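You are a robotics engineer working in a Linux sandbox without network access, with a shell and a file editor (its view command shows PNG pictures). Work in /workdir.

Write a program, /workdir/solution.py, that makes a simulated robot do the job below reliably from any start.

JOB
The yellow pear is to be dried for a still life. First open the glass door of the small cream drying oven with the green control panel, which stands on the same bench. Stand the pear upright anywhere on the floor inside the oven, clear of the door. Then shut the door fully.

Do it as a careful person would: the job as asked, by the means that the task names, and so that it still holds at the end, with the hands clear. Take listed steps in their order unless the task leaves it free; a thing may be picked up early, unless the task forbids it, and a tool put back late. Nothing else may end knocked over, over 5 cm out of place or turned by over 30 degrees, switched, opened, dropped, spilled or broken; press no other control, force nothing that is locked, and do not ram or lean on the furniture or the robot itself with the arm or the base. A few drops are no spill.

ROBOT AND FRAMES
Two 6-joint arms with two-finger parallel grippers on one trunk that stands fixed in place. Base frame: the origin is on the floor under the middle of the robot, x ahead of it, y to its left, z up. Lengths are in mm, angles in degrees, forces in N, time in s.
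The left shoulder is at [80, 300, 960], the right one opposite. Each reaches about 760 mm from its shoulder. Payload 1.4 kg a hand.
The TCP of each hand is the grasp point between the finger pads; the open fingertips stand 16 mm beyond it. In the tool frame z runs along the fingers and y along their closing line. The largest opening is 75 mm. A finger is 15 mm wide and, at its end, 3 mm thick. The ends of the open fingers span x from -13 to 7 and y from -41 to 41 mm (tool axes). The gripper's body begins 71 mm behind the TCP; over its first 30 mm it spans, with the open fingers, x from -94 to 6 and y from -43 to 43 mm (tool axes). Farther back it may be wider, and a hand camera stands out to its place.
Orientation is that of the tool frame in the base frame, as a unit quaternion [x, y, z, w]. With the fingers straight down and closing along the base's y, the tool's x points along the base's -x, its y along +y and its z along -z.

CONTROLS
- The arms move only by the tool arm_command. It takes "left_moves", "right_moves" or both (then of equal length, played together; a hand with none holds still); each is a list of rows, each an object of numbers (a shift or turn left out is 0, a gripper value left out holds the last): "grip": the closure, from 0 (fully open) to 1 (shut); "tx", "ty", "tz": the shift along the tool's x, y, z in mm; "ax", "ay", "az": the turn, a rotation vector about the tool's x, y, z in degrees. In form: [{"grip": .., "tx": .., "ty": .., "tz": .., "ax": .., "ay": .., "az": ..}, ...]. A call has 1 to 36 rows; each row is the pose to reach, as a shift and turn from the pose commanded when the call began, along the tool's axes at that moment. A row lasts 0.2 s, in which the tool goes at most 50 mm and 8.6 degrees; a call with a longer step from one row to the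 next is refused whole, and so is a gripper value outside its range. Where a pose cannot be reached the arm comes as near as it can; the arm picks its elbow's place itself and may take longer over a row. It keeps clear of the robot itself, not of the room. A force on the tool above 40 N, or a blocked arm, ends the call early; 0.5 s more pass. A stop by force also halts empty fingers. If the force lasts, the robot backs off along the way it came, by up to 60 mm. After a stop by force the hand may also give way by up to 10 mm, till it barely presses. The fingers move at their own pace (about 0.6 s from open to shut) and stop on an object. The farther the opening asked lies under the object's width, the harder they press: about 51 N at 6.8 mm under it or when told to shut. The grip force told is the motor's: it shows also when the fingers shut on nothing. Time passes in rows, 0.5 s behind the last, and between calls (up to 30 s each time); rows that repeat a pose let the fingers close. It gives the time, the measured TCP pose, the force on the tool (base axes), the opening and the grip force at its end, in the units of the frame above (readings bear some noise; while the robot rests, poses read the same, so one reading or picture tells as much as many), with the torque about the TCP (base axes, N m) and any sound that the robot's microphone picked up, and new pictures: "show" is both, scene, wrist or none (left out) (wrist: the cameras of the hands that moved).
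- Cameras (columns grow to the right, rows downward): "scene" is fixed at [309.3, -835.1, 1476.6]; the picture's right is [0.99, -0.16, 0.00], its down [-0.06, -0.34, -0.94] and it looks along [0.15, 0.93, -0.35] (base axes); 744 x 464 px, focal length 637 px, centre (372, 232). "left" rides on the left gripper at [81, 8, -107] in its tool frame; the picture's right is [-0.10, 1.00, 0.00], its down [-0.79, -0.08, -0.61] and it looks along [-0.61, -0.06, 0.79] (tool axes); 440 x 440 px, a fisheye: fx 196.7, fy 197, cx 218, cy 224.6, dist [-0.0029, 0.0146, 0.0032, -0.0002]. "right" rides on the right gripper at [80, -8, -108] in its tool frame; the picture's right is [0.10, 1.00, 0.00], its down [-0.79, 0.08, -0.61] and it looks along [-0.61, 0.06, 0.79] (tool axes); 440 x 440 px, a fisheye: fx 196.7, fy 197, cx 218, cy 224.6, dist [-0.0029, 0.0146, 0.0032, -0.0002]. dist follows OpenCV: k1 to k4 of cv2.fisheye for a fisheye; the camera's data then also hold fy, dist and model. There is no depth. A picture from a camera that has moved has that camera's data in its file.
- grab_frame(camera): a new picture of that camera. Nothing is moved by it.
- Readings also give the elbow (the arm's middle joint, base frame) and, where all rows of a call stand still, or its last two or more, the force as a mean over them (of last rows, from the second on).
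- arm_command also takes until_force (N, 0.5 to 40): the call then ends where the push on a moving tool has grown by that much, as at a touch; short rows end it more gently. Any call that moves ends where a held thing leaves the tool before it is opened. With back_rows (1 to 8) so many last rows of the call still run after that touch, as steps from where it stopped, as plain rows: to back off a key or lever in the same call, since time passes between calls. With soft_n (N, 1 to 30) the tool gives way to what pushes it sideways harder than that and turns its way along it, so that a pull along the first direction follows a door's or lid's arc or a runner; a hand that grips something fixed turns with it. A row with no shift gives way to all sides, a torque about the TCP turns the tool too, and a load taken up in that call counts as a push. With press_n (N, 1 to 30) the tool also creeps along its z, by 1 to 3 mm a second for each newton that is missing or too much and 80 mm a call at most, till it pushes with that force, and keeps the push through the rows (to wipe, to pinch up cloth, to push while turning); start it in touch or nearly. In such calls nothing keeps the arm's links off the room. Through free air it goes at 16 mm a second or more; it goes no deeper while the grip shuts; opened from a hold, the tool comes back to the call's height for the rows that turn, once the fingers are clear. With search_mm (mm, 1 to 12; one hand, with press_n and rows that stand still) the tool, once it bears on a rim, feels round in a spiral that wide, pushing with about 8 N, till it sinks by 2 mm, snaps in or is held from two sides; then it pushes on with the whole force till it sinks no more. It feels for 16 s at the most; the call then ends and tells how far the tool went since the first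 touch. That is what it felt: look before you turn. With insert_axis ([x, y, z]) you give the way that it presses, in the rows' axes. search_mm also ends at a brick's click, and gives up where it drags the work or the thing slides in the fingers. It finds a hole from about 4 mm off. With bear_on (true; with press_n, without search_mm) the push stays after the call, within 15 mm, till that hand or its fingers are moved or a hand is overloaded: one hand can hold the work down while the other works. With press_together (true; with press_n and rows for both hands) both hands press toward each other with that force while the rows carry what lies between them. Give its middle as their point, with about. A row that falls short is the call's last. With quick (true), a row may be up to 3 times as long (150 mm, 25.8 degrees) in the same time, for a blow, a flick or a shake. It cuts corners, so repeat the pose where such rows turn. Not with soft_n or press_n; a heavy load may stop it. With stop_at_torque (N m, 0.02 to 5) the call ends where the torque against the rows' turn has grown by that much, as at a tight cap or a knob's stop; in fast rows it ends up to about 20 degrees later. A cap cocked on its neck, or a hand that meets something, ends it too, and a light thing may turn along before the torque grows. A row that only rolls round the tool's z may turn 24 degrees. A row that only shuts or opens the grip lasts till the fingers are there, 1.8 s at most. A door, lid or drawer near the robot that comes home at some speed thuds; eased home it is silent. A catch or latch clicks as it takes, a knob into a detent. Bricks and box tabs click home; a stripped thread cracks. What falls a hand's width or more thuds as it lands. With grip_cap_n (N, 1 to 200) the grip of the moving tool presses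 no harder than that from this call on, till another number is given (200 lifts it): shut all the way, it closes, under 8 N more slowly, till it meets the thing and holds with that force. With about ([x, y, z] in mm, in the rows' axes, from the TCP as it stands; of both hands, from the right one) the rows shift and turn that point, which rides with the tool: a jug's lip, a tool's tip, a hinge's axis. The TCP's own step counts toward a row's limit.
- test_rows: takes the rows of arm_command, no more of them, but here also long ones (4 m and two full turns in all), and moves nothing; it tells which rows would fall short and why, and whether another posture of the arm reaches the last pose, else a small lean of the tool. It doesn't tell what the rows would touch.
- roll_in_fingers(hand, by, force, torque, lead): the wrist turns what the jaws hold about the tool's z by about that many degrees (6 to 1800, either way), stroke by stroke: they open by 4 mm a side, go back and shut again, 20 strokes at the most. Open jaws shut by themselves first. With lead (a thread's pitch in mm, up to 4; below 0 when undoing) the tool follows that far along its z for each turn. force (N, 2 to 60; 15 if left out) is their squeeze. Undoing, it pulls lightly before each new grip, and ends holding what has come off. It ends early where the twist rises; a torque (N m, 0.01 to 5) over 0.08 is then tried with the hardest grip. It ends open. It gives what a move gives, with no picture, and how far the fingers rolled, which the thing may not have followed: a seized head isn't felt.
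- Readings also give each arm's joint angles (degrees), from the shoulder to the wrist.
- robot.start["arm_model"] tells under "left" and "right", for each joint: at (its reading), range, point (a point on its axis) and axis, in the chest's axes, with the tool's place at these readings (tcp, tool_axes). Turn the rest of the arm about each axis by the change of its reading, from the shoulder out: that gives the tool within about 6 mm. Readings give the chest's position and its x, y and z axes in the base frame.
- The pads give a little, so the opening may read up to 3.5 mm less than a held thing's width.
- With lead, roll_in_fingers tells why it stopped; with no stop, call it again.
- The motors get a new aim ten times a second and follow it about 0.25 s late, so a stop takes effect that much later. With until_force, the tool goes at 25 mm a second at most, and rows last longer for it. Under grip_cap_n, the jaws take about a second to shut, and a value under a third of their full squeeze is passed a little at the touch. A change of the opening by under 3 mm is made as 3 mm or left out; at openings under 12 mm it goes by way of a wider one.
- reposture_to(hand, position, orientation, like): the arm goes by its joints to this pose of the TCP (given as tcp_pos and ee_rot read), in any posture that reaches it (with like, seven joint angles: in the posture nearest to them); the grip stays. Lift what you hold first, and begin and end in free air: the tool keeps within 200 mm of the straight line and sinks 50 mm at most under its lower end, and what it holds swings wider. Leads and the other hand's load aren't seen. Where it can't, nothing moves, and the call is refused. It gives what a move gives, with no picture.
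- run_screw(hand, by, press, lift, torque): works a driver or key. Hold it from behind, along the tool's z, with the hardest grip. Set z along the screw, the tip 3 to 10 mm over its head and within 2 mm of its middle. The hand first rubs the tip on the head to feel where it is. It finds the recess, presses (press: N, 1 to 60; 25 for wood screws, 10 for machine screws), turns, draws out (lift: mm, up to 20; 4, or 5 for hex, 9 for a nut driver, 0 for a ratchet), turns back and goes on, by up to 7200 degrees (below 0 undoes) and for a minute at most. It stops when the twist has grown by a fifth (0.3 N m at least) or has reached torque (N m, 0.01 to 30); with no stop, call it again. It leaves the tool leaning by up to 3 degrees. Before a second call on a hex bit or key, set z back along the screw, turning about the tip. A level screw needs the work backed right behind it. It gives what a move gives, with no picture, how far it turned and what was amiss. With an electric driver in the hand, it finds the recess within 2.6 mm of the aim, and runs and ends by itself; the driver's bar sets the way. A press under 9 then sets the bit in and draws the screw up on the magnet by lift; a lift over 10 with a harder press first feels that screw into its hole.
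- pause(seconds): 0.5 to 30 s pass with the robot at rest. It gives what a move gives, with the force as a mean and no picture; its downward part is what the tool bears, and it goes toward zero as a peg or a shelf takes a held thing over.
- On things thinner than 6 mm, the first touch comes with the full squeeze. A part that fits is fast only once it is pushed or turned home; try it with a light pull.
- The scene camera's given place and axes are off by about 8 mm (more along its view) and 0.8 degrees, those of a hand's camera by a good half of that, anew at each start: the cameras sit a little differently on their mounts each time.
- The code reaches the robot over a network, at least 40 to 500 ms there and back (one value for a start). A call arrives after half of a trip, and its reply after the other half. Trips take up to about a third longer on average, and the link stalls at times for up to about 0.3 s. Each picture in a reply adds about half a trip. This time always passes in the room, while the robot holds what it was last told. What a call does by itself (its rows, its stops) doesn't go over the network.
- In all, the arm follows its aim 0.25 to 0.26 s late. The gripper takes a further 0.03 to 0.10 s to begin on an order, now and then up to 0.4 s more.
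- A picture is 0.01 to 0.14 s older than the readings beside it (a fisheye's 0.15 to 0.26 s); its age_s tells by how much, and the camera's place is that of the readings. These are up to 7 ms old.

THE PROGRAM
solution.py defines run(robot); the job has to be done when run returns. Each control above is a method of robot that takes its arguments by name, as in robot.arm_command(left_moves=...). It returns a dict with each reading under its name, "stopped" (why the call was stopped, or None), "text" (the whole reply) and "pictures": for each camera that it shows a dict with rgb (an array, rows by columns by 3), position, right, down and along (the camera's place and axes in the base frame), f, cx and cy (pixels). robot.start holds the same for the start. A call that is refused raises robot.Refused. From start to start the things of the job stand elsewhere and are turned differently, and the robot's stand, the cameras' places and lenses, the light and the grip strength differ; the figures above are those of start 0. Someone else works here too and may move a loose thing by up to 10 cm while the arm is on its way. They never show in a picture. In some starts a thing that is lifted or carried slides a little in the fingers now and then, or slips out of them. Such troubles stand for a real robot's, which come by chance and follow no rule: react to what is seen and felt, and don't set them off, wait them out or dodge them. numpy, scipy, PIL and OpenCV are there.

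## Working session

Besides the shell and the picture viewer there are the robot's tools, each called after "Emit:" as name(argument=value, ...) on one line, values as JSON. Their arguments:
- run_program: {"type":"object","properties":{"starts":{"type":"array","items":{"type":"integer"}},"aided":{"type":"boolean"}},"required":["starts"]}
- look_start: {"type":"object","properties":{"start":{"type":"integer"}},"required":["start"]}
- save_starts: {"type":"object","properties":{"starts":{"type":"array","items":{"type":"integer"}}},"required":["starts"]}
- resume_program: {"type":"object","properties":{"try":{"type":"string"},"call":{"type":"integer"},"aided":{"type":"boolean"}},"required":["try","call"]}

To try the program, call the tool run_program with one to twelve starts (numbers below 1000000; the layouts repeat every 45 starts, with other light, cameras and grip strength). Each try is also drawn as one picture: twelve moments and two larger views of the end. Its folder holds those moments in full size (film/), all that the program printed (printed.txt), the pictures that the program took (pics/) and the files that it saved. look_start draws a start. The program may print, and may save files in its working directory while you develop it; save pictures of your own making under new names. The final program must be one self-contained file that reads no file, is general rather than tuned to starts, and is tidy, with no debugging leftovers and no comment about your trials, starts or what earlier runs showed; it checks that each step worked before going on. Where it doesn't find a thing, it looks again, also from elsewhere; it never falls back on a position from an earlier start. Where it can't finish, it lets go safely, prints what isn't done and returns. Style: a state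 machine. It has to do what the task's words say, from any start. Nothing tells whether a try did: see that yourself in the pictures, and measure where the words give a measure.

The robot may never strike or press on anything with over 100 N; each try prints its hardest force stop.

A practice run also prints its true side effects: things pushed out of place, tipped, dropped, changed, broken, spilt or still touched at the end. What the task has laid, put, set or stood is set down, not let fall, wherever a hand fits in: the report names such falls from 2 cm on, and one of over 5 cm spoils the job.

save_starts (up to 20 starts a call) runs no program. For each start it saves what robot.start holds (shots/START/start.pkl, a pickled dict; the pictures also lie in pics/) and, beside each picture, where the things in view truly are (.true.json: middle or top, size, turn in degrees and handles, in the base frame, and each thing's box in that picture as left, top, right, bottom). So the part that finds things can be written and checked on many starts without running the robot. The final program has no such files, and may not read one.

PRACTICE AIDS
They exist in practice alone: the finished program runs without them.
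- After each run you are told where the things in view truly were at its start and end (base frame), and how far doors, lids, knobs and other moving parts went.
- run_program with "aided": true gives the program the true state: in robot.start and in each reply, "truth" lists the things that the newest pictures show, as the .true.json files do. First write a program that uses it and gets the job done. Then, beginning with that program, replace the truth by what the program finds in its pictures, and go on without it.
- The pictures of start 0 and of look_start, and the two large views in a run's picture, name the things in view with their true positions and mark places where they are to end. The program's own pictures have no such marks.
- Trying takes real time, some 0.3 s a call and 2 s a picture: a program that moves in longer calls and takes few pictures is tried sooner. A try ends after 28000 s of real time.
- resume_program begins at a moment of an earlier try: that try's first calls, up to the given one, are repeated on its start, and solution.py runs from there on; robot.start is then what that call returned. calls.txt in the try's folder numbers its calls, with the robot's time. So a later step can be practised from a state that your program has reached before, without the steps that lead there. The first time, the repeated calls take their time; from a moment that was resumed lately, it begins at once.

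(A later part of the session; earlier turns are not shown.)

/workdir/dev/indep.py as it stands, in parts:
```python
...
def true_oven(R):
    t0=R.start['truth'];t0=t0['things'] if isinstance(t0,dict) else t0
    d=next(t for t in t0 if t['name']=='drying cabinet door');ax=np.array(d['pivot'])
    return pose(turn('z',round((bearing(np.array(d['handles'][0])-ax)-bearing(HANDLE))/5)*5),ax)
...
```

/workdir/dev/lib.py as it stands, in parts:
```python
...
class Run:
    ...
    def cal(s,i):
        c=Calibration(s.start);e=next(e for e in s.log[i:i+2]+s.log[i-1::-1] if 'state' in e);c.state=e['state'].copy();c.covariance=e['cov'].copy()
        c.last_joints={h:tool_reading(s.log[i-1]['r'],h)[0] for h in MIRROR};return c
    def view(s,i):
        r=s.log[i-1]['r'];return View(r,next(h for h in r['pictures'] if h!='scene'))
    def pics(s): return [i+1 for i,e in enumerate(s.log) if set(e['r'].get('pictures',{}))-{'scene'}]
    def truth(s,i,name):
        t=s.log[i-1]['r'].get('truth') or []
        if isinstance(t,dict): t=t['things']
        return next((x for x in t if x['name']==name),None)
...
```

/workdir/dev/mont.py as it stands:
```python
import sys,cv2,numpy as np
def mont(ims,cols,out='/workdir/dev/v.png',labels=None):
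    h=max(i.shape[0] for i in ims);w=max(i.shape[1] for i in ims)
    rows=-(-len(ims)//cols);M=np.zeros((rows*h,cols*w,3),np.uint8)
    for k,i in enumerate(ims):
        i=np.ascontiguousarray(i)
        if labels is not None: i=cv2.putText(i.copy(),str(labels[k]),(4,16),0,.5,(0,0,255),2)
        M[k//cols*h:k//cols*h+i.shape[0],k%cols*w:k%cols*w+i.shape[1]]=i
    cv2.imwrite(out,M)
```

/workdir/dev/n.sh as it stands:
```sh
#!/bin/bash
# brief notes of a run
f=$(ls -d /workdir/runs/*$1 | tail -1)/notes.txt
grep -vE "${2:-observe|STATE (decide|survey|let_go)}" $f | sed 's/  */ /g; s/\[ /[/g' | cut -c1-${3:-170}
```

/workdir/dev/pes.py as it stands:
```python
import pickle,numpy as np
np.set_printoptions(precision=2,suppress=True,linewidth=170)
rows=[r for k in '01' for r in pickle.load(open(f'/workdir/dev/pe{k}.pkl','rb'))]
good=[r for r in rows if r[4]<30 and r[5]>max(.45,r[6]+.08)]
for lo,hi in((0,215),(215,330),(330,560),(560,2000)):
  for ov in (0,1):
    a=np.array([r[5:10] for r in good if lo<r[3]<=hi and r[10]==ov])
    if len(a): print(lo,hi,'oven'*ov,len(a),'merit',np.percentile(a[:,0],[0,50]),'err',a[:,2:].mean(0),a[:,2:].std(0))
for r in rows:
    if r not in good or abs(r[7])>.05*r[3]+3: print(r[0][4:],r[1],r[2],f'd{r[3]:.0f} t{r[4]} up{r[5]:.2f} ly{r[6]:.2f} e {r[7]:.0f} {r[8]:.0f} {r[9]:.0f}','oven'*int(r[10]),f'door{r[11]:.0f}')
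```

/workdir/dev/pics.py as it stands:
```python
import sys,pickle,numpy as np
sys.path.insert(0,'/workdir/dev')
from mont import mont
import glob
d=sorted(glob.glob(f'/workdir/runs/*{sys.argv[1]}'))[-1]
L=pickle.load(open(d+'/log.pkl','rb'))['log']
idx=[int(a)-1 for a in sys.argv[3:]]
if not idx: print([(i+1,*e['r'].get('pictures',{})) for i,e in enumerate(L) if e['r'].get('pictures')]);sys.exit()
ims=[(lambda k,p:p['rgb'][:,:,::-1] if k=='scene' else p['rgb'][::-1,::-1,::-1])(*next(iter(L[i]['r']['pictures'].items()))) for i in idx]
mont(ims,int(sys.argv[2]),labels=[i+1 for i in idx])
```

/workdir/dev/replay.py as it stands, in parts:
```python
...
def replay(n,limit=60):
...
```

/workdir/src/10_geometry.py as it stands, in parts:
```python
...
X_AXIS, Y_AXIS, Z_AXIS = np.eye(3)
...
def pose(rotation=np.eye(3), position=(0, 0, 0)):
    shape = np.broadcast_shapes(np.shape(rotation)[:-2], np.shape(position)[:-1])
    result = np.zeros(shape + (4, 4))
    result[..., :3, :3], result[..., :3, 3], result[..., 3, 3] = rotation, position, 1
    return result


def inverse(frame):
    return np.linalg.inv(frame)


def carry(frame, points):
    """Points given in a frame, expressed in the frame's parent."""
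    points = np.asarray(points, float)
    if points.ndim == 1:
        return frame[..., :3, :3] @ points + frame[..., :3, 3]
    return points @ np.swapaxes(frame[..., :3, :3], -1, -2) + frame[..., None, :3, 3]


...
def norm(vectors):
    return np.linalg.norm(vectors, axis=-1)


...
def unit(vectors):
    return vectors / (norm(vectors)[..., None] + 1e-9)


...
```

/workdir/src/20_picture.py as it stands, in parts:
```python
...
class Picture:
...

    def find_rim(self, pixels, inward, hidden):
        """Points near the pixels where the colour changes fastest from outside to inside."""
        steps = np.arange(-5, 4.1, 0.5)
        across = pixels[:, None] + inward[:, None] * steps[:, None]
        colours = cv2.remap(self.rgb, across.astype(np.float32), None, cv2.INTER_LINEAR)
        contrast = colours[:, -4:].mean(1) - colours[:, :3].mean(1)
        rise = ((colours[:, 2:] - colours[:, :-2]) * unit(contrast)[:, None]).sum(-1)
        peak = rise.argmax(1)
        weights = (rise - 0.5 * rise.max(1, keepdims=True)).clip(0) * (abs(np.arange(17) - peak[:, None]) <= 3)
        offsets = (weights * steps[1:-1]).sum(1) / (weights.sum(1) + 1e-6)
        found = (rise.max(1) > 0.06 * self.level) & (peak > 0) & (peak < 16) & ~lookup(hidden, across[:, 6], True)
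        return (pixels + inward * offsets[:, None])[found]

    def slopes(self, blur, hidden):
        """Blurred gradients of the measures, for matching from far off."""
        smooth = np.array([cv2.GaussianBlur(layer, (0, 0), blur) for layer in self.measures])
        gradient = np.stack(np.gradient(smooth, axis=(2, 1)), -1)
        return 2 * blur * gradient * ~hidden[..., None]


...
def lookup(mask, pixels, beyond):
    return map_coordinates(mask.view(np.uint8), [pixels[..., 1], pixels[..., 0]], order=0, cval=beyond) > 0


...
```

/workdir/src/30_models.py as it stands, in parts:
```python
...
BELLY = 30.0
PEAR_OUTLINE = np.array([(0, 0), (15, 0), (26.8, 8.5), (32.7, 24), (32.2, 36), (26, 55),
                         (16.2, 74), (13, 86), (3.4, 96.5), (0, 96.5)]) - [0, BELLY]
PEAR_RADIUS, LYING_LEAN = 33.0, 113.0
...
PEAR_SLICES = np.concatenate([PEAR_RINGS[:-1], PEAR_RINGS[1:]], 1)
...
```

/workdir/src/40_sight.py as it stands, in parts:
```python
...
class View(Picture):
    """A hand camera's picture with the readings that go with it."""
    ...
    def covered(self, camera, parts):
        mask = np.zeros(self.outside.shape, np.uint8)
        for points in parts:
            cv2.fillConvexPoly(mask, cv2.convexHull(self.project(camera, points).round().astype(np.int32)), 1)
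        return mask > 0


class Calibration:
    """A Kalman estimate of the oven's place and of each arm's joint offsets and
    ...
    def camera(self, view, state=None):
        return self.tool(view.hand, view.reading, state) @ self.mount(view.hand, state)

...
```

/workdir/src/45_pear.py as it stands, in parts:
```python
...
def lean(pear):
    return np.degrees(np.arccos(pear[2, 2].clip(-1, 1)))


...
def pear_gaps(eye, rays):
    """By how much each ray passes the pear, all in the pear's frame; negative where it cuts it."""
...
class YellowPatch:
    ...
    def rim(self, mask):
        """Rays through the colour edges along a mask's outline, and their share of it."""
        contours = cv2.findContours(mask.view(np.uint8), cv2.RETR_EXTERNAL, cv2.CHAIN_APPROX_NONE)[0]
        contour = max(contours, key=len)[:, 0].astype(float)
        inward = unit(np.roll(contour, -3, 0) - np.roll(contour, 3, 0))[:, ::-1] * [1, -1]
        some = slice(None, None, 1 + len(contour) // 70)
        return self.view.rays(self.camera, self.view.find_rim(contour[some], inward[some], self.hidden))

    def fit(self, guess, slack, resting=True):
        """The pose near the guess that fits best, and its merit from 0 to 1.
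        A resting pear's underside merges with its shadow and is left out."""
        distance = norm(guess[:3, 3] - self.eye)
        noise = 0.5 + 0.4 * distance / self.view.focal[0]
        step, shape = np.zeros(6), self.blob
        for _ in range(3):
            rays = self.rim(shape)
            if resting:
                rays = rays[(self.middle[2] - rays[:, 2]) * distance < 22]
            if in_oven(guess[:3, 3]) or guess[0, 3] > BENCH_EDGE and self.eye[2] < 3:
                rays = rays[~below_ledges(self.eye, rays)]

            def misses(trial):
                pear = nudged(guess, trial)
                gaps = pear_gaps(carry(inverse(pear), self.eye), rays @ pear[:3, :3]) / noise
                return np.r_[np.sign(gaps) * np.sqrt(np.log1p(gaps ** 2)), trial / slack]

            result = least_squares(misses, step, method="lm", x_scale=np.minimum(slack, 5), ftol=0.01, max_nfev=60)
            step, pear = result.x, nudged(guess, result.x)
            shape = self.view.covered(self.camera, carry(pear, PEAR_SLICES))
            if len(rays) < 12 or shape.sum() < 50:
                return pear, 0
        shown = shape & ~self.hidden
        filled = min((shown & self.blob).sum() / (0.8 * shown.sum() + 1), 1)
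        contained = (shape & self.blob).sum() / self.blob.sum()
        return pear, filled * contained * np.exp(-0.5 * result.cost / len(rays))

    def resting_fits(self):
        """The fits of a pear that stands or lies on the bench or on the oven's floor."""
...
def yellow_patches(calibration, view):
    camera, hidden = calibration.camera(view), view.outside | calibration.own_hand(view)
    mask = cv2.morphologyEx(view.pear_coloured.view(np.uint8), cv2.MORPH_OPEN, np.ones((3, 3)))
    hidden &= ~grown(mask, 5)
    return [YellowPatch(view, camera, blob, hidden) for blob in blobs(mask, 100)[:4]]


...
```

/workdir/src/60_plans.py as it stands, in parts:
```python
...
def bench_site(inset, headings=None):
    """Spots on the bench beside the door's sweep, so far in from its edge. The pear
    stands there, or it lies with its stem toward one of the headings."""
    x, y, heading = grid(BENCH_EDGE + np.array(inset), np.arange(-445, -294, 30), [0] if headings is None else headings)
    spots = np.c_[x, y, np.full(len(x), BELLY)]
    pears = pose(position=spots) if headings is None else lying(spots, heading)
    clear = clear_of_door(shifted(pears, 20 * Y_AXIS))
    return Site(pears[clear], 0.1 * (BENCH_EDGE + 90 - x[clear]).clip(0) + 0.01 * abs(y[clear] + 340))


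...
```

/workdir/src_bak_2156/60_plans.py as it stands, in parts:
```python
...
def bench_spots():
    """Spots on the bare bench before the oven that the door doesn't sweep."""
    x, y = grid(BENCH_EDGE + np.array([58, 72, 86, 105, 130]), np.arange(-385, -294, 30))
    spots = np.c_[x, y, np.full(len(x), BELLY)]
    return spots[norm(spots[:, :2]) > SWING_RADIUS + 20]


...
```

```bash
cd /workdir; dev/n.sh 020_start1 'observe|STATE (decide|survey|let_go)|door|home|stroke|wanted' 150 | head -50; echo; dev/n.sh 020_start17 'observe|STATE (decide|survey|let_go)|door|home|stroke|wanted' 150 | head -60
```

```text
[0] STATE find_oven 0.0
[12] sight [(822, '[-152.9 -344.2 29.7]', 0), (444, '[-161.9 -320.6 32.2]', 0)] TRUE [-169.1 -318.4 29.5] 0 0.0
[12] STATE take_pear 23.5
[15] sight [(251, '[-167.2 -320.2 33.7]', 0)] TRUE [-169.1 -318.4 29.5] 0 0.0
[17] sight [(193, '[-166.5 -319.1 33.3]', 0)] TRUE [-169.1 -318.4 29.5] 0 0.0
[20] gripped 62.6 12.4 [-0.3 0. 1.7] 0.0
[20] STATE carry_pear 23.5
[21] !! ['carry_pear', 'go_straight'] stopped in row 10 (right hand): the held thing left the tool; the commanded pose is now the measured one
[22] STATE recover 23.5
[22] STATE carry_pear 23.5
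[23] !! ['carry_pear', 'go_straight'] stopped in row 6 (right hand): the held thing left the tool; the commanded pose is now the measured one
[24] STATE recover 23.5
[25] !! ['let_go', 'follow'] stopped in row 7 (right hand): the held thing left the tool; the commanded pose is now the measured one
[33] sight [(814, '[-159.6 -338.6 29.7]', 0), (444, '[-167.3 -319.1 31.7]', 0)] TRUE [-172.1 -318.4 30.5] 0 0.0
[33] STATE take_pear 70.6
[36] sight [(257, '[-167.5 -320.1 33.5]', 0)] TRUE [-172.1 -318.4 30.5] 0 0.0
[38] sight [(192, '[-167.6 -318.9 33.4]', 0)] TRUE [-172.1 -318.4 30.5] 0 0.0
[42] gripped 62.9 13.3 [1. -1.2 1.4] 0.0
[42] STATE carry_pear 70.6
[44] held 62.9 [1.2 0.1 3.8 -0.3 -4. 0.4] TRUE [-173.1 -317.4 52.5] 0 0.0
[44] placing [-219.1 -324.3 35.1] 0 [131. 131. 131. 131. 131. 131. 130.]
[45] STATE set_pear_down 70.6
[46] held 62.9 [-0.2 -0.1 0.3 0. -1.4 0. ] TRUE [-222.1 -324.3 56.5] 4 0.0
[46] placing [-219.3 -324.2 35.3] 0 [131. 131. 131. 131. 131. 131. 130.]
[48] down [1. -1.3 2.8 -0. -0.2 0.1]
[49] unloaded [1.2 0.1 1.4 -0. -0.3 0.3]
[50] lower [3.5 -1.2 1. -0.4 -1.2 0.2]
[54] sight [(188, '[-218.7 -324.4 33.1]', 0)] TRUE [-222.1 -325.3 30.5] 0 0.0
[58] sight [(802, '[-208.9 -350.4 30.4]', 0), (408, '[-214.5 -326.5 31.9]', 0)] TRUE [-222.1 -325.3 30.5] 0 0.0
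[58] STATE take_handle 126.0
[74] sight [(806, '[-206.7 -354.1 29.7]', 0), (406, '[-215.3 -327.3 32.3]', 0)] TRUE [-222.1 -325.3 30.5] 0 85.1
[74] STATE take_pear 178.1
[77] sight [(250, '[-227.7 -323.3 32.9]', 0)] TRUE [-222.1 -325.3 30.5] 0 85.1
[79] sight [(186, '[-234.9 -319.7 27.7]', 0)] TRUE [-222.1 -325.3 30.5] 0 85.1
[82] gripped 60.9 13.5 [-3.2 0.7 1.6] 0.0
[82] STATE carry_pear 178.1
[84] held 60.9 [2.6 -0.6 7.6 -0. -2.5 0.1] TRUE [-223.1 -326.3 58.5] 0 85.1
[84] placing [63.4 -164.4 83.3] 0 [129. 130. 124. 129. 117. 119. -1.]
[86] held 58.0 [-1.1 -0.1 4.9 -0.4 6.4 0.8] TRUE [-28.6 -168.9 110.5] 15 85.1
[86] placing [76.3 -164.2 83.6] 3 [129. 121. 132. -1. 129. -1. 126.]
[87] STATE set_pear_down 178.1
[88] held 58.0 [-11.1 1. 4.7 -0.4 5.7 0.7] TRUE [95.4 -166.3 112.5] 12 85.1
[88] placing [67.8 -165.5 75.5] 10 [-1. -1. -1. -1. 121. -1. 124.]
[90] down [-0.7 0.2 3.4 -0.2 -0. -0.2]
[91] unloaded [-1.9 0. 0. -0.3 0.3 -0.1]
[92] lower [0.5 -0.1 -1.1 -0.2 -0.6 -0.1]
[96] sight [(204, '[83. -164.2 80.1]', 0)] TRUE [84.5 -165.3 80.5] 0 85.1
[100] sight [(840, '[93.2 -172.8 79.3]', 0), (643, '[79.1 -167.2 80. ]', 0)] TRUE [84.5 -165.3 80.5] 0 85.1
[100] STATE take_handle 249.1
[116] cpu 45

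[0] STATE find_oven 0.0
[12] sight [(476, '[-250.2 -292.8 30.8]', 0), (405, '[-243.1 -284.9 27.7]', 0)] TRUE [-255. -290.2 29.5] 0 0.0
[12] STATE take_handle 28.0
[28] sight [(477, '[-248.6 -295.5 29.7]', 0), (400, '[-246.5 -286.8 28.4]', 0)] TRUE [-255. -290.2 29.5] 0 107.4
[28] STATE take_pear 85.9
[31] sight [(251, '[-256.7 -287.3 30.6]', 0)] TRUE [-255. -290.2 29.5] 0 107.4
[33] sight [(195, '[-254.3 -288.8 30.5]', 0)] TRUE [-255. -290.2 29.5] 0 107.4
[36] gripped 62.7 14.2 [-3.2 0.1 2.1] 0.0
[36] STATE carry_pear 109.8
[38] held 62.7 [-3.3 0.5 6.1 -0. -4.4 0.1] TRUE [-256. -291.1 56.5] 0 107.4
[38] placing [62.1 -123.8 77. ] -3 [120. 123. 118. 120. -1. -1. -1.]
[39] !! ['carry_pear', 'travel'] stopped in row 6 (left hand): the held thing left the tool; the commanded pose is now the measured one
[40] STATE recover 118.9
[40] STATE carry_pear 118.9
[42] held 0.0 False TRUE [-225.9 -266.2 30.5] 0 107.4
[42] STATE recover 122.1
[49] sight [(480, '[-220.3 -271.7 30.7]', 0), (439, '[-212.3 -259.8 27.2]', 0)] TRUE [-225.9 -266.2 30.5] 0 107.4
[49] STATE take_pear 137.2
[52] sight [(244, '[-229.5 -264.6 30.5]', 0)] TRUE [-225.9 -266.2 30.5] 0 107.4
[54] sight [(196, '[-223.2 -265.7 31.2]', 0)] TRUE [-225.9 -266.2 30.5] 0 107.4
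[58] gripped 63.2 14.7 [1.5 2. 1.3] 0.0
[58] STATE carry_pear 162.8
[60] held 63.2 [-2.3 0.5 4.3 0.3 -3.5 -0.9] TRUE [-227.9 -266.2 51.5] 1 107.4
[60] placing [66.5 -124.5 81.1] -3 [123. 126. 118. 121. -1. -1. -1.]
[62] held 63.1 [1.1 -0. 1.2 -0.1 0.2 0.1] TRUE [-52.4 -105.8 101.5] 1 107.4
[62] placing [65.7 -124.4 82.6] -3 [124. 127. 118. 122. -1. -1. -1.]
[63] STATE set_pear_down 182.9
[64] held 63.1 [-0.6 -0.3 0.4 -0.4 -0.5 1. ] TRUE [63.6 -125.2 104.5] 1 107.4
[64] placing [65.2 -123.9 82.2] -3 [123. 127. 117. 123. -1. -1. -1.]
[68] down [-0.4 -1.3 1. -0.4 -0.5 0.1]
[69] unloaded [-1.2 -1.9 -0.4 -0.2 0.1 0.4]
[70] lower [-0.5 -1.7 -0.4 -0.3 -0.4 0.3]
[74] sight [(189, '[66.2 -125.3 81.3]', 0)] TRUE [65.6 -124.2 80.5] 0 107.4
[78] sight [(638, '[62. -125.1 80.1]', 0), (742, '[90.3 -110.6 78.6]', 0)] TRUE [65.6 -124.2 80.5] 0 107.4
[78] STATE take_handle 217.2
[95] cpu 32
```

```bash
cd /workdir && python - <<'E'
import sys;sys.path.insert(0,'/workdir/dev')
from lib import *
for name,h,rg in (('020_start1','right',list(range(19,28))+list(range(81,90))),('020_start17','left',range(35,44))):
    R=Run(name)
    for i in rg:
        e=R.log[i];r=e['r']
        print(i+1,e['name'][:6],e['stack'][:2],r['clock'],'STOP' if r['stopped'] else '',r[h+'_gripper_width'],r[h+'_gripper_force'],r[h+'_tcp_pos'],r.get('heard'))
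E
python dev/pics.py 020_start1 4 17 44 79 84 86 88 96 100
```

```text
20 arm_co ['take_pear', 'set_fingers'] 47.5  62.6 12.4 [516.7, -440.1, 904.6] None
21 arm_co ['carry_pear', 'go_straight'] 50.7 STOP 48.4 0.0 [518.4, -440.7, 935.6] None
22 repost ['carry_pear', 'go_straight'] 51.5  42.3 15.6 [518.6, -441.2, 935.6] None
23 arm_co ['carry_pear', 'go_straight'] 54.1 STOP 31.0 12.0 [523.9, -442.6, 942.9] None
24 repost ['carry_pear', 'go_straight'] 54.9  31.0 12.0 [523.9, -442.6, 943.0] None
25 arm_co ['let_go', 'follow'] 57.3 STOP 22.9 13.2 [532.0, -444.8, 947.0] None
26 repost ['let_go', 'follow'] 58.1  22.6 13.5 [532.0, -444.6, 946.9] None
27 arm_co ['let_go', 'follow'] 59.4  22.6 13.2 [532.3, -443.6, 946.8] None
28 arm_co ['let_go', 'set_fingers'] 61.2  74.8 0.1 [532.3, -443.3, 946.8] None
82 arm_co ['take_pear', 'set_fingers'] 201.2  60.9 13.5 [451.2, -441.6, 893.1] None
83 arm_co ['carry_pear', 'go_straight'] 204.5  60.9 13.5 [450.0, -441.5, 922.5] None
84 arm_co ['carry_pear', 'placing'] 205.5  60.9 13.9 [450.1, -441.5, 922.7] None
85 arm_co ['carry_pear', 'travel'] 212.0  58.0 14.3 [634.8, -289.6, 977.8] None
86 arm_co ['carry_pear', 'placing'] 212.9  58.0 15.0 [634.8, -289.6, 977.8] None
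87 arm_co ['carry_pear', 'travel'] 221.1  58.0 14.5 [761.1, -286.6, 979.5] None
88 arm_co ['set_pear_down', 'placing'] 222.0  58.0 13.8 [761.1, -286.6, 979.6] None
89 arm_co ['set_pear_down', 'go_straight'] 225.2  58.0 14.3 [755.1, -286.9, 960.5] None
90 arm_co ['set_pear_down', 'go_straight'] 227.0  58.0 14.8 [755.0, -287.0, 952.6] None
36 arm_co ['take_pear', 'set_fingers'] 109.8  62.7 14.2 [426.2, -57.9, 904.5] None
37 arm_co ['carry_pear', 'go_straight'] 113.0  62.7 13.9 [426.8, -56.9, 931.9] None
38 arm_co ['carry_pear', 'placing'] 114.2  62.7 14.0 [426.9, -56.9, 932.1] None
39 arm_co ['carry_pear', 'travel'] 117.9 STOP 43.9 0.0 [479.8, -25.6, 984.8] None
40 repost ['carry_pear', 'travel'] 118.9  28.7 0.0 [479.1, -26.2, 985.0] None
41 arm_co ['carry_pear', 'go_straight'] 120.9  0.0 13.4 [483.1, -28.0, 993.9] None
42 arm_co ['carry_pear', 'placing'] 122.1  0.0 13.3 [483.1, -28.1, 993.8] None
43 arm_co ['let_go', 'follow'] 124.7  0.0 12.6 [482.7, -29.1, 994.3] None
44 arm_co ['let_go', 'set_fingers'] 126.7  74.6 0.1 [483.2, -29.0, 995.1] None
```

View /workdir/v.png

```text
The path /workdir/v.png does not exist. Please provide a valid path.
```

```bash
cd /workdir && grep -E "gripped|held|!!" runs/016_start1/notes.txt | sed 's/  */ /g' | cut -c1-150; for r in 2 3; do grep -E "gripped|held|!!|sight|home" runs/020_start$r/notes.txt | sed 's/  */ /g' | cut -c1-150; done; grep -E "^\[7[4-9]\]" runs/020_start1/notes.txt | sed 's/  */ /g' | cut -c1-170
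```

```text
[28] gripped 58.0 [-1.5 -0.3 1.8]
[30] held 57.4 [-4.3 1.7 6.1 -1.1 -3.5 1.3] TRUE [-172.1 -317.4 71.5] 0 0.0
[32] held 57.4 [-1. -0.8 1.6 0.6 -3.6 -0.4] TRUE [-225.2 -348.3 62.5] 4 0.0
[68] gripped 56.5 [-1.5 -0.5 0.8]
[70] held 56.5 [-3.9 0.3 6.1 0.3 -1.6 0. ] TRUE [-229.2 -347.2 74.5] 0 87.6
[86] gripped 56.0 [-4.1 0.2 1.9]
[88] held 56.0 [-6.7 0.3 6.9 0.5 3.4 -0.3] TRUE [-228.2 -347.2 74.5] 0 87.6
[104] gripped 55.7 [-2.8 -0.1 2.2]
[106] held 55.7 [-4.2 0.4 7. -0.6 -0.9 0.2] TRUE [-226.2 -348.2 75.5] 0 87.6
[122] gripped 56.0 [-2.6 -0.5 2. ]
[124] held 56.0 [-3.1 1. 1.4 -0.6 2.1 1.3] TRUE [-225.2 -349.3 73.5] 0 87.6
[126] held 55.4 [-3.7 -0.5 4.5 0.5 0.4 -1.3] TRUE [ -45.6 -165.8 102.5] 5 87.6
[127] !! ['let_go', 'lower_pear'] stopped in row 20 (right hand): the force on the tool changed by as much as was asked; the commanded pose now lies o
[159] gripped 55.4 [-3.4 0.3 3. ]
[161] held 55.1 [ 2.2 0.1 1.1 -1.1 -3.1 1.3] TRUE [ -42.6 -170.9 68.5] 0 87.6
[163] held 55.1 [-0.1 0.5 0.6 -0.6 -0.7 0.7] TRUE [-221.2 -352.3 62.5] 3 87.6
[183] gripped 56.3 [-3. -0.3 1.9]
[185] held 56.3 [ 9.8 5.3 -7.7 -0.8 -0.5 -0.1] TRUE [-224.2 -354.3 72.5] 0 87.6
[201] gripped 55.1 [-2.7 -0.7 2.2]
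[203] held 55.1 [-1.1 0.9 0.7 -0.8 -0.3 2.2] TRUE [-225.2 -353.3 73.5] 0 87.6
[205] held 55.1 [-0.1 -0.2 1.2 0.2 2.1 -0.7] TRUE [ -49.6 -165.8 102.5] 3 87.6
[207] held 55.1 [-2.7 -1. 5.6 -0.7 0.6 1.9] TRUE [ 80.4 -166.3 109.5] 3 87.6
[232] !! ['swing_door', 'go'] heard: click
[233] !! ['swing_door', 'follow'] stopped in row 15 (right hand): the force on the tool changed by as much as was asked; the commanded pose now lies o
[12] sight [(499, '[-209. -323.3 30.8]', 0), (425, '[-203.6 -317.7 30.4]', 0)] TRUE [-214.1 -322.3 29.5] 0 0.0
[28] sight [(497, '[-210.8 -323.1 30.1]', 0), (423, '[-206.5 -318.1 30.1]', 0)] TRUE [-214.1 -322.3 29.5] 0 102.7
[31] sight [(251, '[-213.1 -322. 31.7]', 0)] TRUE [-214.1 -322.3 29.5] 0 102.7
[33] sight [(196, '[-211.1 -320.9 31.8]', 0)] TRUE [-214.1 -322.3 29.5] 0 102.7
[36] gripped 61.9 14.3 [-0.9 0.5 2.7] 0.0
[38] held 61.9 [-1.1 0.1 4.6 -0.3 -3. 0.7] TRUE [-213.1 -320.3 51.5] 1 102.7
[40] held 61.9 [ 0.5 0.1 0.5 0.2 -2. -0.4] TRUE [ -49.4 -125.8 102.5] 3 102.7
[42] held 61.9 [-0.4 -0.1 0. 0.3 -1.8 -0.7] TRUE [ 62.6 -125.2 103.5] 2 102.7
[51] sight [(191, '[ 66.4 -143.4 80. ]', 0)] TRUE [ 67.5 -144.2 80.5] 0 102.7
[55] sight [(652, '[ 70. -145.4 79.8]', 0), (723, '[ 73.8 -141.9 78.9]', 0)] TRUE [ 67.5 -144.2 80.5] 0 102.7
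[64] !! ['swing_door', 'follow'] heard: click
[65] home [ -23.2 -293.6 161.5] [-4.0, 1.3, 2.2] click
[12] sight [(430, '[-244.6 -276.4 29.8]', 0), (439, '[-240.3 -265.3 29.3]', 0)] TRUE [-251.9 -272.2 29.5] 0 0.0
[28] sight [(433, '[-243.1 -276.4 28.3]', 0), (446, '[-233.2 -260.3 28.5]', 0)] TRUE [-251.9 -272.2 29.5] 0 102.2
[31] sight [(236, '[-260.9 -261.8 29.3]', 0)] TRUE [-251.9 -272.2 29.5] 0 102.2
[33] sight [(199, '[-256.8 -265.8 29. ]', 0)] TRUE [-251.9 -272.2 29.5] 0 102.2
[36] gripped 62.4 15.4 [-2. 0. 1.9] 0.0
[38] held 62.4 [-6.5 0.2 11.1 -0.3 -2.6 0.9] TRUE [-252.9 -272.2 55.5] 1 102.2
[40] held 62.4 [-0.4 -0.2 1.7 0.1 -2.8 -0.1] TRUE [ -42.5 -144.9 105.5] 3 102.2
[42] held 62.4 [ 0.5 0.4 -1.6 0.4 -1.6 -0.9] TRUE [ 71.5 -164.2 106.5] 5 102.2
[52] sight [(190, '[ 65.2 -145.1 80. ]', 0)] TRUE [ 67.5 -144.2 80.5] 0 102.2
[56] sight [(623, '[ 66.1 -144.6 81. ]', 0), (736, '[ 78.7 -140.9 80.3]', 0)] TRUE [ 67.5 -144.2 80.5] 0 102.2
[65] !! ['swing_door', 'go'] heard: click
[67] home [ -23.1 -297.1 157.5] [-5.0, 2.8, -0.3] click
[74] observe right miss [ 0.4 -0.1 -0.3] corr [-0.2 0.3 0.5 -0. -0.3 0. ]
[74] door seen 84.5 expected 86.1564270414118
[74] sight [(806, '[-206.7 -354.1 29.7]', 0), (406, '[-215.3 -327.3 32.3]', 0)] TRUE [-222.1 -325.3 30.5] 0 85.1
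[74] STATE decide 178.1
[74] wanted 86.1564270414118 direct True
[74] STATE take_pear 178.1
[77] observe right miss [-0.6 -1.2 -1.6] corr [-1. 0.7 -1. 0.1 0.3 0.1]
[77] sight [(250, '[-227.7 -323.3 32.9]', 0)] TRUE [-222.1 -325.3 30.5] 0 85.1
[79] observe right miss [-0.9 -0. -2.8] corr [0. 0.2 0.1 0. 0.1 0. ]
[79] sight [(186, '[-234.9 -319.7 27.7]', 0)] TRUE [-222.1 -325.3 30.5] 0 85.1
```

```bash
cd /workdir && cat dev/pv.py; python dev/pv.py 3 020_start1:79 020_start1:38 020_start3:33 020_start3:31 020_start2:33 020_start1:84; ls -la *.png dev/*.png /tmp/v.png 2>/dev/null | head
```

```text
import sys;sys.path.insert(0,'/workdir/dev')
from lib import *
ims=[]
for a in sys.argv[2:]:
    n,i=a.split(':');i=int(i);R=Run(n);import os
    c=R.cal(i+1)
    if os.path.exists(R.dir+'/replay.pkl'): c.state=pickle.load(open(R.dir+'/replay.pkl','rb')).get(i,(c.state,))[0]
    v=R.view(i);cam=c.camera(v);P=yellow_patches(c,v);z=3
    im=cv2.resize(v.rgb[...,::-1].clip(0,255).astype(np.uint8),None,fx=z,fy=z,interpolation=cv2.INTER_CUBIC)
    def outline(m,col):
        cv2.drawContours(im,cv2.findContours(cv2.resize(m.view(np.uint8),None,fx=z,fy=z,interpolation=0),cv2.RETR_LIST,cv2.CHAIN_APPROX_NONE)[0],-1,col,1)
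    fits=[(f,p) for p in P for f in p.resting_fits()];(b,m),p=max(fits,key=lambda f:f[0][1],default=((None,0),P[0]))
    for q in P: outline(q.blob,(255,0,255))
    outline(p.hidden,(255,255,0))
    if b is not None: outline(v.covered(cam,carry(b,PEAR_SLICES)),(0,255,0))
    ims.append(crop(im,np.argwhere(p.blob).mean(0)[::-1]*z,210)[::-1,::-1].copy())
mont(ims,int(sys.argv[1]),labels=[a[4:] for a in sys.argv[2:]])
-rw-r--r-- 1 agent agent 3081260 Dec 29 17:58 dev/m0.png
-rw-r--r-- 1 agent agent 3089215 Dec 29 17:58 dev/m12.png
-rw-r--r-- 1 agent agent 3391498 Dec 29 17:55 dev/m18.png
-rw-r--r-- 1 agent agent 3068460 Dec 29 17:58 dev/m24.png
-rw-r--r-- 1 agent agent 2966892 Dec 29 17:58 dev/m36.png
-rw-r--r-- 1 agent agent 3314265 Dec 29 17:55 dev/m6.png
-rw-r--r-- 1 agent agent 1127966 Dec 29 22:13 dev/v.png
-rw-r--r-- 1 agent agent  928892 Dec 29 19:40 dev/v0.png
-rw-r--r-- 1 agent agent 3353377 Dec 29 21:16 dev/v2.png
```

View /workdir/dev/v.png

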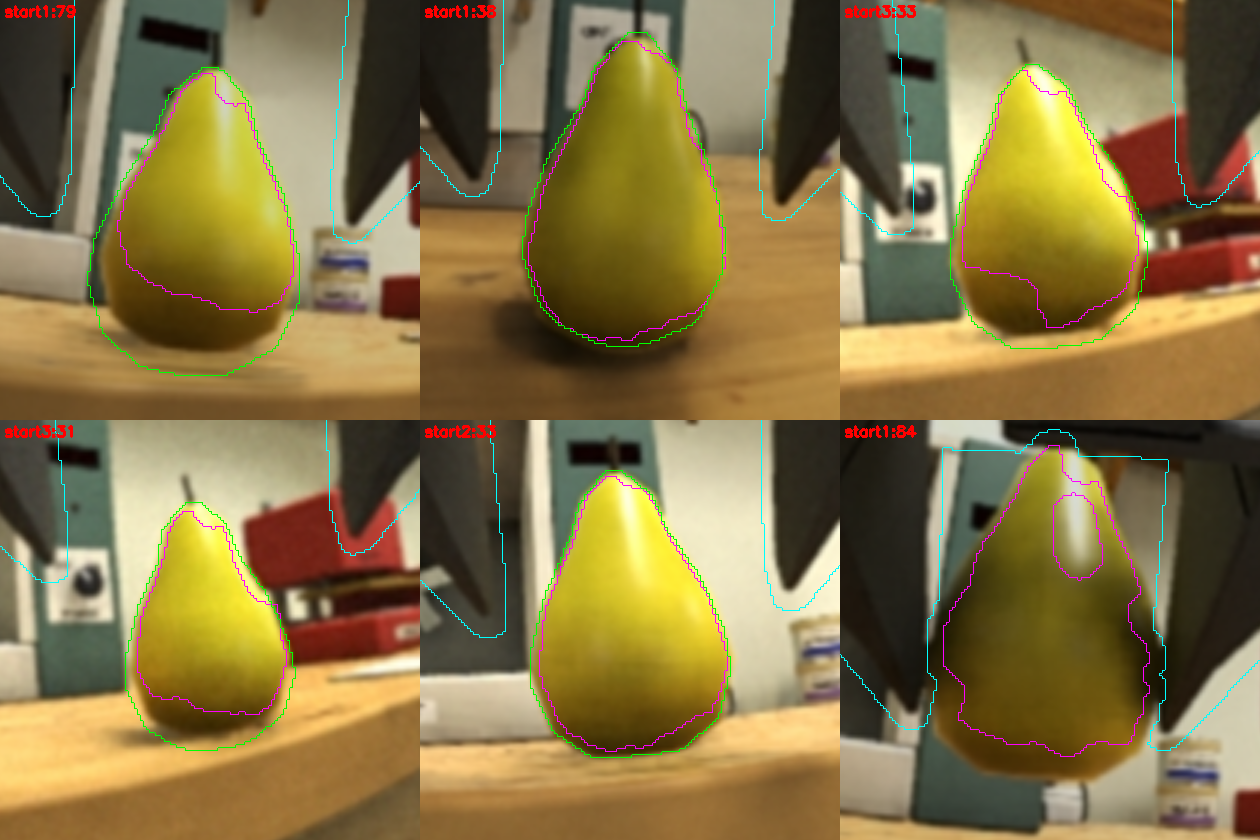

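```bash
cd /workdir && cat dev/pe.sh; cat dev/pe.py; cat dev/ph.py; ls runs
```

```text
cd /workdir; A="016_start2 016_start1 016_start3 016_start5 015_start0"; B="016_start17 016_start18 016_start20 016_start21 015_start16"
(python dev/pe.py 0 $A & python dev/pe.py 1 $B; wait); python dev/pes.py | grep -vE " d[0-9]{2} | d1[0-3][0-9] "
import sys;sys.path.insert(0,'/workdir/dev')
from lib import *
from indep import true_oven
def pe(n):
    R=Run(n);S=pickle.load(open(R.dir+'/replay.pkl','rb'));c=Calibration(R.start);O=true_oven(R);seen=set();rows=[]
    for i,(st,cov) in S.items():
        v=R.view(i);t=R.truth(i,'pear');c.state=st
        if t is None or 45<v.opening<70: continue
        T=carry(inverse(O),t['centre'])-[0,0,18.5*np.cos(np.radians(t['tilt']))];eye=c.camera(v)[:3,3]
        key=(v.hand,*(eye/30).round(),*(T/8).round())
        if key in seen: continue
        seen.add(key)
        fits=[f for p in yellow_patches(c,v) for f in p.resting_fits()]
        up=max([f for f in fits if lean(f[0])<10],key=lambda f:f[1],default=(np.eye(4),0));ly=max([f for f in fits if lean(f[0])>10],key=lambda f:f[1],default=(np.eye(4),0))
        b=up if t['tilt']<30 else ly;e=b[0][:3,3]-T;u=unit(T-eye)
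        rows.append((n,i,v.hand[0],norm(T-eye),t['tilt'],up[1],ly[1],e@u,e@unit(np.cross(Z_AXIS,u)),e[2],in_oven(T),R.log[i-1]['door']))
    return rows
if __name__=='__main__':
    rows=[r for n in sys.argv[2:] for r in pe(n)];pickle.dump(rows,open(f'/workdir/dev/pe{sys.argv[1]}.pkl','wb'))
import sys;sys.path.insert(0,'/workdir/dev')
from lib import *
from indep import true_oven
out=[]
for n in "016_start5 015_start0 016_start18 016_start20 016_start21 015_start16".split():
    R=Run(n);S=pickle.load(open(R.dir+'/replay.pkl','rb'));c=Calibration(R.start);O=true_oven(R)
    for i,(st,cov) in S.items():
        v=R.view(i);t=R.truth(i,'pear');c.state=st
        if t is None or not 45<v.opening<70: continue
        T=carry(inverse(O),t['centre'])-[0,0,18.5];eye=c.camera(v)[:3,3]
        pear,m=max([p.fit(pose(position=T+[3,0,-3]),np.array([6,6,6,4,4,4]),False) for p in yellow_patches(c,v)[:2]],key=lambda f:f[1])
        e=pear[:3,3]-T;u=unit(T-eye);out.append([m,e@u,e@unit(np.cross(Z_AXIS,u)),e[2],lean(pear),t['tilt'],*(inverse(c.tool(v.hand,v.reading))@pear)[:3,3]])
out=np.array(out);print(len(out),out.mean(0),out.std(0),out[:,0].min(),sep='\n')
004_start0
005_start19
005_start23
005_start32
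006_start19
007_start19
007_start23
007_start32
008_start32
009_start0
009_start19
010_start0
011_start0
012_start0
013_start0
014_start0
015_start0
015_start1
015_start16
016_start1
016_start17
016_start18
016_start2
016_start20
016_start21
016_start3
016_start5
017_start1
018_start1
019_start1
020_start1
020_start17
020_start2
020_start3
```

```bash
cd /workdir && cat > dev/near.py <<'E'
import sys;sys.path.insert(0,'/workdir/dev')
from lib import *
from indep import true_oven
import os
def collect(names):
    rows=pickle.load(open('/workdir/dev/near.pkl','rb')) if os.path.exists('/workdir/dev/near.pkl') else {}
    for n in names:
        R=Run(n);O=true_oven(R);S=pickle.load(open(R.dir+'/replay.pkl','rb')) if os.path.exists(R.dir+'/replay.pkl') else {}
        for i in R.pics():
            t=R.truth(i,'pear')
            if t is None or i+1>=len(R.log) or i<10: continue
            r=R.log[i-1]['r'];h=next(h for h in r['pictures'] if h!='scene')
            c=R.cal(i+1)
            if i in S: c.state=S[i][0]
            v=R.view(i);T=carry(inverse(O),t['centre'])-[0,0,18.5*np.cos(np.radians(t['tilt']))]
            if norm(T-c.camera(v)[:3,3])<300 and t['tilt']<30:
                rows[n,i]=dict(r={k:x for k,x in r.items() if k!='truth'},h=h,state=c.state,mount=c.given_mount,T=T,tilt=t['tilt'],held=45<v.opening<70)
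    pickle.dump(rows,open('/workdir/dev/near.pkl','wb'));print(len(rows))
def load(row):
    c=Calibration.__new__(Calibration);c.state=row['state'];c.given_mount=row['mount'];return c,View(row['r'],row['h'])
def test():
    out=[];hd=[]
    for k,row in pickle.load(open('/workdir/dev/near.pkl','rb')).items():
        c,v=load(row);T=row['T'];eye=c.camera(v)[:3,3];u=unit(T-eye)
        if row['held']:
            p,m=max([p.fit(pose(position=T+[3,0,-3]),np.array([6,6,6,4,4,4]),False) for p in yellow_patches(c,v)[:2]],key=lambda f:f[1])
        else: p,m=max([f for p in yellow_patches(c,v) for f in p.resting_fits()],key=lambda f:f[1],default=(np.eye(4),0))
        e=p[:3,3]-T
        (hd if row['held'] else out).append((k,[norm(T-eye),u[2]*100,m*10,e@u,e@unit(np.cross(Z_AXIS,u)),e[2],lean(p)-row['tilt']]))
    for name,o in (('rest',out),('held',hd)):
        a=np.array([x[1] for x in o]);print(name,len(a),'mean',a.mean(0),'sd',a.std(0),'minmerit',a[:,2].min().round(1))
        for j in np.argsort(-abs(a[:,3]-np.median(a[:,3])))[:5]: print('   ',o[j][0],a[j])
if __name__=='__main__':
    collect(sys.argv[1:]) if sys.argv[1:] else test()
E
python dev/near.py 015_start0 015_start16 016_start1 016_start17 016_start18 016_start2 016_start20 016_start21 016_start3 016_start5 020_start1 020_start17 020_start2 020_start3 && python dev/near.py
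```

```text
193
rest 127 mean [185.9 -20.2   6.4 -61.4  -9.5  -6.6   0. ] sd [ 54.   26.9   3.9 127.4  95.1  14.1   0. ] minmerit 0.0
    ('016_start2', 59) [ 130.4  -36.3    0.  -347.2   46.5  -29.5    0. ]
    ('016_start2', 26) [ 131.1  -37.6    0.  -345.    43.8  -29.5    0. ]
    ('016_start2', 103) [ 132.9  -37.9    0.  -344.3   46.6  -29.5    0. ]
    ('016_start2', 125) [ 132.   -37.8    0.  -344.3   47.6  -29.5    0. ]
    ('016_start2', 114) [ 132.6  -37.6    0.  -344.1   52.8  -29.5    0. ]
held 66 mean [137.   16.    8.4   7.8   1.7   0.8   1.3] sd [ 7.7 15.5  0.6  2.5  2.1  2.   3.1] minmerit 6.4
    ('020_start1', 86) [162.5  17.4   8.   -0.2   2.5  -0.4  -5.3]
    ('016_start21', 42) [132.2  21.7   8.5  14.   -5.9   0.2   1.9]
    ('020_start1', 88) [161.6  23.9   7.    3.2   1.4  -2.3  -8.2]
    ('016_start21', 40) [133.2  20.    8.4  12.9  -0.8  -0.1   1.2]
    ('016_start1', 205) [137.5  26.4   6.8   3.5   2.8  -0.5  -2.4]
```

```bash
cd /workdir && python - <<'E'
import sys;sys.path.insert(0,'/workdir/dev')
from lib import *
rows=pickle.load(open('dev/near.pkl','rb'));keep={};Rs={}
for (n,i),row in rows.items():
    R=Rs.setdefault(n,None) or Run(n);Rs[n]=R
    if n!='016_start2' and R.log[i-1]['stack'][0] in('take_pear','carry_pear','set_pear_down'): keep[n,i]=row
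pickle.dump(keep,open('dev/near.pkl','wb'))
E
sed -i "s/rows\[n,i\]=dict/if R.log[i-1]['stack'][0] in('take_pear','carry_pear','set_pear_down'): rows[n,i]=dict/" dev/near.py; python dev/near.py
```

```text
rest 93 mean [213.   -7.6   8.8   2.    1.2   1.8   0. ] sd [33.9 18.4  0.8  6.1  1.7  2.2  0. ] minmerit 6.0
    ('016_start1', 146) [259.2 -35.3   8.5  24.4   1.3  -0.9   0. ]
    ('016_start1', 138) [257.  -34.4   8.7  23.2   1.8  -0.2   0. ]
    ('020_start1', 79) [201.3   3.5   6.7 -15.3   1.8  -2.8   0. ]
    ('016_start1', 154) [223.4 -38.5   8.1  18.5   1.5  -0.3   0. ]
    ('020_start3', 31) [251.6  -3.3   7.9 -14.8   1.7  -0.2   0. ]
held 66 mean [137.   16.    8.4   7.8   1.7   0.8   1.3] sd [ 7.7 15.5  0.6  2.5  2.1  2.   3.1] minmerit 6.4
    ('020_start1', 86) [162.5  17.4   8.   -0.2   2.5  -0.4  -5.3]
    ('016_start21', 42) [132.2  21.7   8.5  14.   -5.9   0.2   1.9]
    ('020_start1', 88) [161.6  23.9   7.    3.2   1.4  -2.3  -8.2]
    ('016_start21', 40) [133.2  20.    8.4  12.9  -0.8  -0.1   1.2]
    ('016_start1', 205) [137.5  26.4   6.8   3.5   2.8  -0.5  -2.4]
```

```bash
cd /workdir && python - <<'E'
s=open('src/20_picture.py').read()
a=s.index('    def find_rim');b=s.index('    def slopes')
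s=s[:a]+'''    def find_rim(self, pixels, inward, hidden):
        """Points near the pixels where the colour changes fastest into that of the pear."""
        steps = np.arange(-6, 6.1, 0.5)
        across = pixels[:, None] + inward[:, None] * steps[:, None]
        colours = cv2.remap(self.rgb, across.astype(np.float32), None, cv2.INTER_LINEAR)
        within = colours[:, 8:]
        yellow = (0.75 - within[..., 2] / (within[..., 1] + 1)).clip(0, 0.25) / 0.25
        rise, steps = norm(colours[:, 5:-3] - colours[:, 3:-5]) * yellow, steps[4:-4]
        peak = rise.argmax(1)
        weights = (rise - 0.5 * rise.max(1, keepdims=True)).clip(0) * (abs(np.arange(17) - peak[:, None]) <= 3)
        offsets = (weights * steps).sum(1) / (weights.sum(1) + 1e-6)
        found = (rise.max(1) > 0.06 * self.level) & (peak > 0) & (peak < 16) & ~lookup(hidden, across[:, 8], True)
        return (pixels + inward * offsets[:, None])[found]

'''+s[b:]
open('src/20_picture.py','w').write(s)
E
python dev/near.py
cat > dev/rimplot.py <<'E'
import sys;sys.path.insert(0,'/workdir/dev')
from near import *
ims={h:np.full((700,600,3),255,np.uint8) for h in (False,True)};Z=6
def px(r,z): return int(300+r*Z),int(470-z*Z)
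for k,row in pickle.load(open('/workdir/dev/near.pkl','rb')).items():
    c,v=load(row);T=row['T'];eye=c.camera(v)[:3,3];u=unit(T-eye)
    if abs(u[2])>.25 or row['tilt']>3 or k[0]=='016_start1' and k[1]>60: continue
    P=yellow_patches(c,v)[0];p,m=P.fit(pose(position=T),np.array([6,6,6,2,2,2]),False)
    rays=P.rim(v.covered(P.camera,carry(p,PEAR_SLICES)))
    e=p[:3,3]-T;q=T+e-(e@u)*u  # true depth, fitted bearing
    n=unit(u*[1,1,0]);side=np.cross(Z_AXIS,n)
    h=rays*[1,1,0];t=((q-eye)*h).sum(1)/(h*h).sum(1);pts=eye+rays*t[:,None]-q
    for a in pts: cv2.circle(ims[row['held']],px(a@side,a[2]),1,(255,0,0),-1)
for im in ims.values():
    for sg in (1,-1): cv2.polylines(im,[np.array([px(sg*r,z) for r,z in PEAR_OUTLINE])],False,(0,0,255),1)
cv2.imwrite('/workdir/dev/v.png',np.hstack(list(ims.values())))
E
python dev/rimplot.py
```

```text
rest 93 mean [213.   -7.6   8.9   2.1   1.2   1.8   0. ] sd [33.9 18.4  0.7  5.5  1.7  2.   0. ] minmerit 5.9
    ('016_start1', 138) [257.  -34.4   8.6  24.8   1.8  -0.1   0. ]
    ('016_start1', 146) [259.2 -35.3   8.6  24.2   1.4  -0.8   0. ]
    ('020_start3', 31) [251.6  -3.3   8.5 -11.2   1.4   0.3   0. ]
    ('016_start1', 156) [182.2 -25.1   8.4  13.7  -0.2   2.9   0. ]
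    ('016_start1', 154) [223.4 -38.5   8.6  13.4   1.7  -0.2   0. ]
held 66 mean [137.   16.    8.5   8.4   1.7   0.9   0.9] sd [ 7.7 15.5  0.7  2.5  2.   2.3  2.6] minmerit 5.7
    ('020_start1', 86) [162.5  17.4   8.1   0.2   2.5  -0.2  -5.2]
    ('020_start17', 64) [135.3  24.    7.4  14.5  -0.4   5.5   2.1]
    ('015_start0', 66) [133.   24.5   8.2  14.5   0.9  -0.1   1.8]
    ('016_start21', 42) [132.2  21.7   8.8  14.4  -5.9   0.1   0.6]
    ('020_start1', 46) [137.3 -18.6   9.5   4.    1.    0.3  -2.4]
```

View /workdir/dev/v.png

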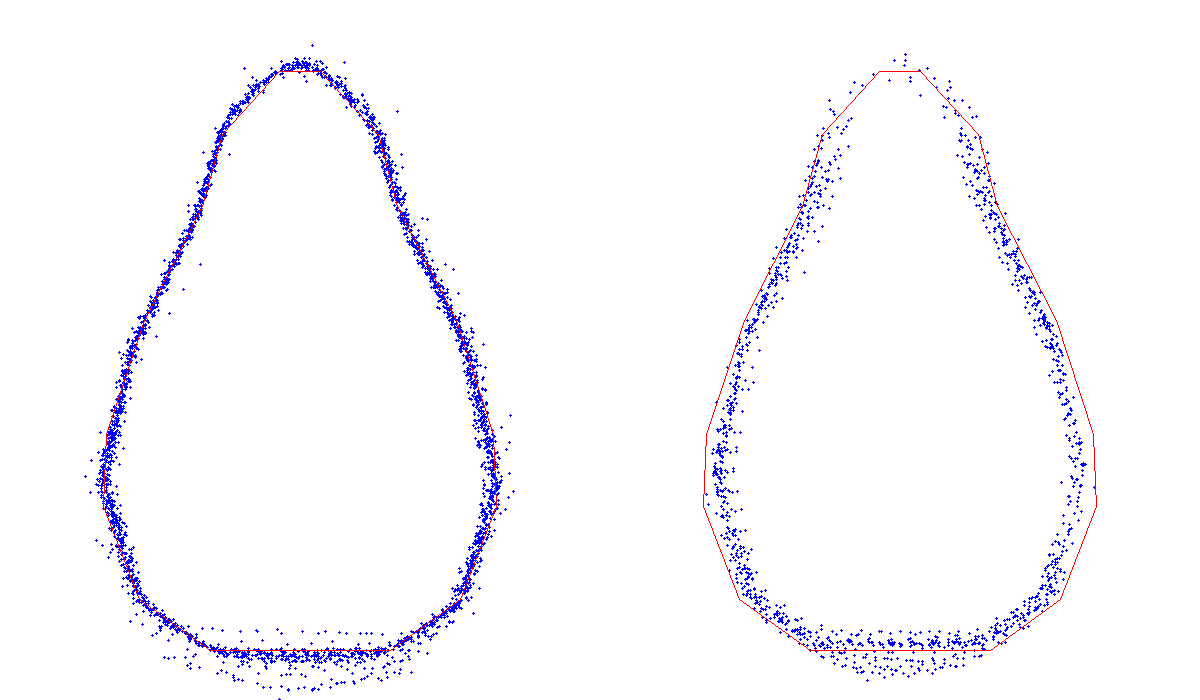

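```bash
cd /workdir && python - <<'E'
s=open('src/30_models.py').read()
s=s.replace('''(26.8, 8.5), (32.7, 24), (32.2, 36), (26, 55),
                         (16.2, 74), (13, 86), (3.4, 96.5), (0, 96.5)])''','''(26.5, 8.5), (32.2, 24), (31.7, 36), (26, 55),
                         (16.2, 74), (12.8, 87.5), (3.8, 97), (0, 97)])''')
open('src/30_models.py','w').write(s)
s=open('src/45_pear.py').read()
s=s.replace('''        A resting pear's underside merges with its shadow and is left out."""''','''        Seen from above, a resting pear's underside merges with its shadow and is left out."""''')
s=s.replace('''            if resting:
''','''            if resting and self.middle[2] < -0.12:
''')
open('src/45_pear.py','w').write(s)
E
sed -i 's/    for name,o in ((.rest.,out),(.held.,hd)):/    for name,o in (("rest",[x for x in out if x[0][0]!="016_start1"]),("held",[x for x in hd if x[0][0]>"02"])):/' dev/near.py; python dev/near.py
```

```text
rest 71 mean [212.5  -6.5   9.2  -1.3   1.    1.1   0. ] sd [34.2 18.   0.6  3.   1.8  1.7  0. ] minmerit 6.1
    ('016_start18', 15) [272.8 -32.9   9.3  -9.7  -0.7   1.4   0. ]
    ('016_start21', 31) [254.7 -14.4   8.8  -7.9   5.4   1.9   0. ]
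    ('020_start1', 77) [258.   -7.6   8.   -7.7   0.4   1.9   0. ]
    ('016_start18', 27) [192.3 -22.9   9.4  -7.3  -0.4  -1.9   0. ]
    ('016_start20', 94) [186.5 -24.6   9.4   4.6   3.1   2.    0. ]
held 15 mean [144.5  16.8   8.1   5.2   1.7   1.1   0.5] sd [ 9.2 12.9  0.7  2.6  1.   2.   3. ] minmerit 7.1
    ('020_start17', 64) [135.3  24.    7.3  13.8  -0.4   5.8   2.3]
    ('020_start1', 86) [162.5  17.4   8.    0.3   2.7  -0.3  -4.5]
    ('020_start1', 88) [161.6  23.9   7.1   3.7   1.3  -2.3  -6.2]
    ('020_start1', 46) [137.3 -18.6   9.5   3.8   0.9   0.4  -2.8]
    ('020_start2', 40) [142.1  20.2   8.3   4.2   1.5  -0.3   1.3]
```

```bash
cd /workdir && python - <<'E'
s=open('src/45_pear.py').read()
s=s.replace('''        Seen from above, a resting pear's underside merges with its shadow and is left out."""''','''        Seen from above, a resting pear's underside merges with its shadow and is left out.
        A held pear is a little slimmer, as the fingers squeeze it."""''')
s=s.replace('''gaps = pear_gaps(carry(inverse(pear), self.eye), rays @ pear[:3, :3]) / noise''','''gaps = (pear_gaps(carry(inverse(pear), self.eye), rays @ pear[:3, :3]) + squeeze) / noise''')
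s=s.replace('''        noise = 0.5 + 0.4 * distance / self.view.focal[0]
''','''        noise, squeeze = 0.5 + 0.4 * distance / self.view.focal[0], 0 if resting else 0.9
''')
open('src/45_pear.py','w').write(s)
s=open('src/60_plans.py').read()
s=s.replace('np.arange(-445, -294, 30)','np.arange(-385, -294, 30)')
open('src/60_plans.py','w').write(s)
E
python dev/near.py | grep -v "^ "; python dev/pv.py 3 020_start1:79 020_start17:31 020_start3:33 020_start3:31 020_start17:64 020_start1:88
```

```text
rest 71 mean [212.5  -6.5   9.2  -1.3   1.    1.1   0. ] sd [34.2 18.   0.6  3.   1.8  1.7  0. ] minmerit 6.1
held 15 mean [144.5  16.8   7.8   0.7   1.8  -0.1   0.1] sd [ 9.2 12.9  0.6  1.6  0.8  1.6  3.4] minmerit 6.5
```

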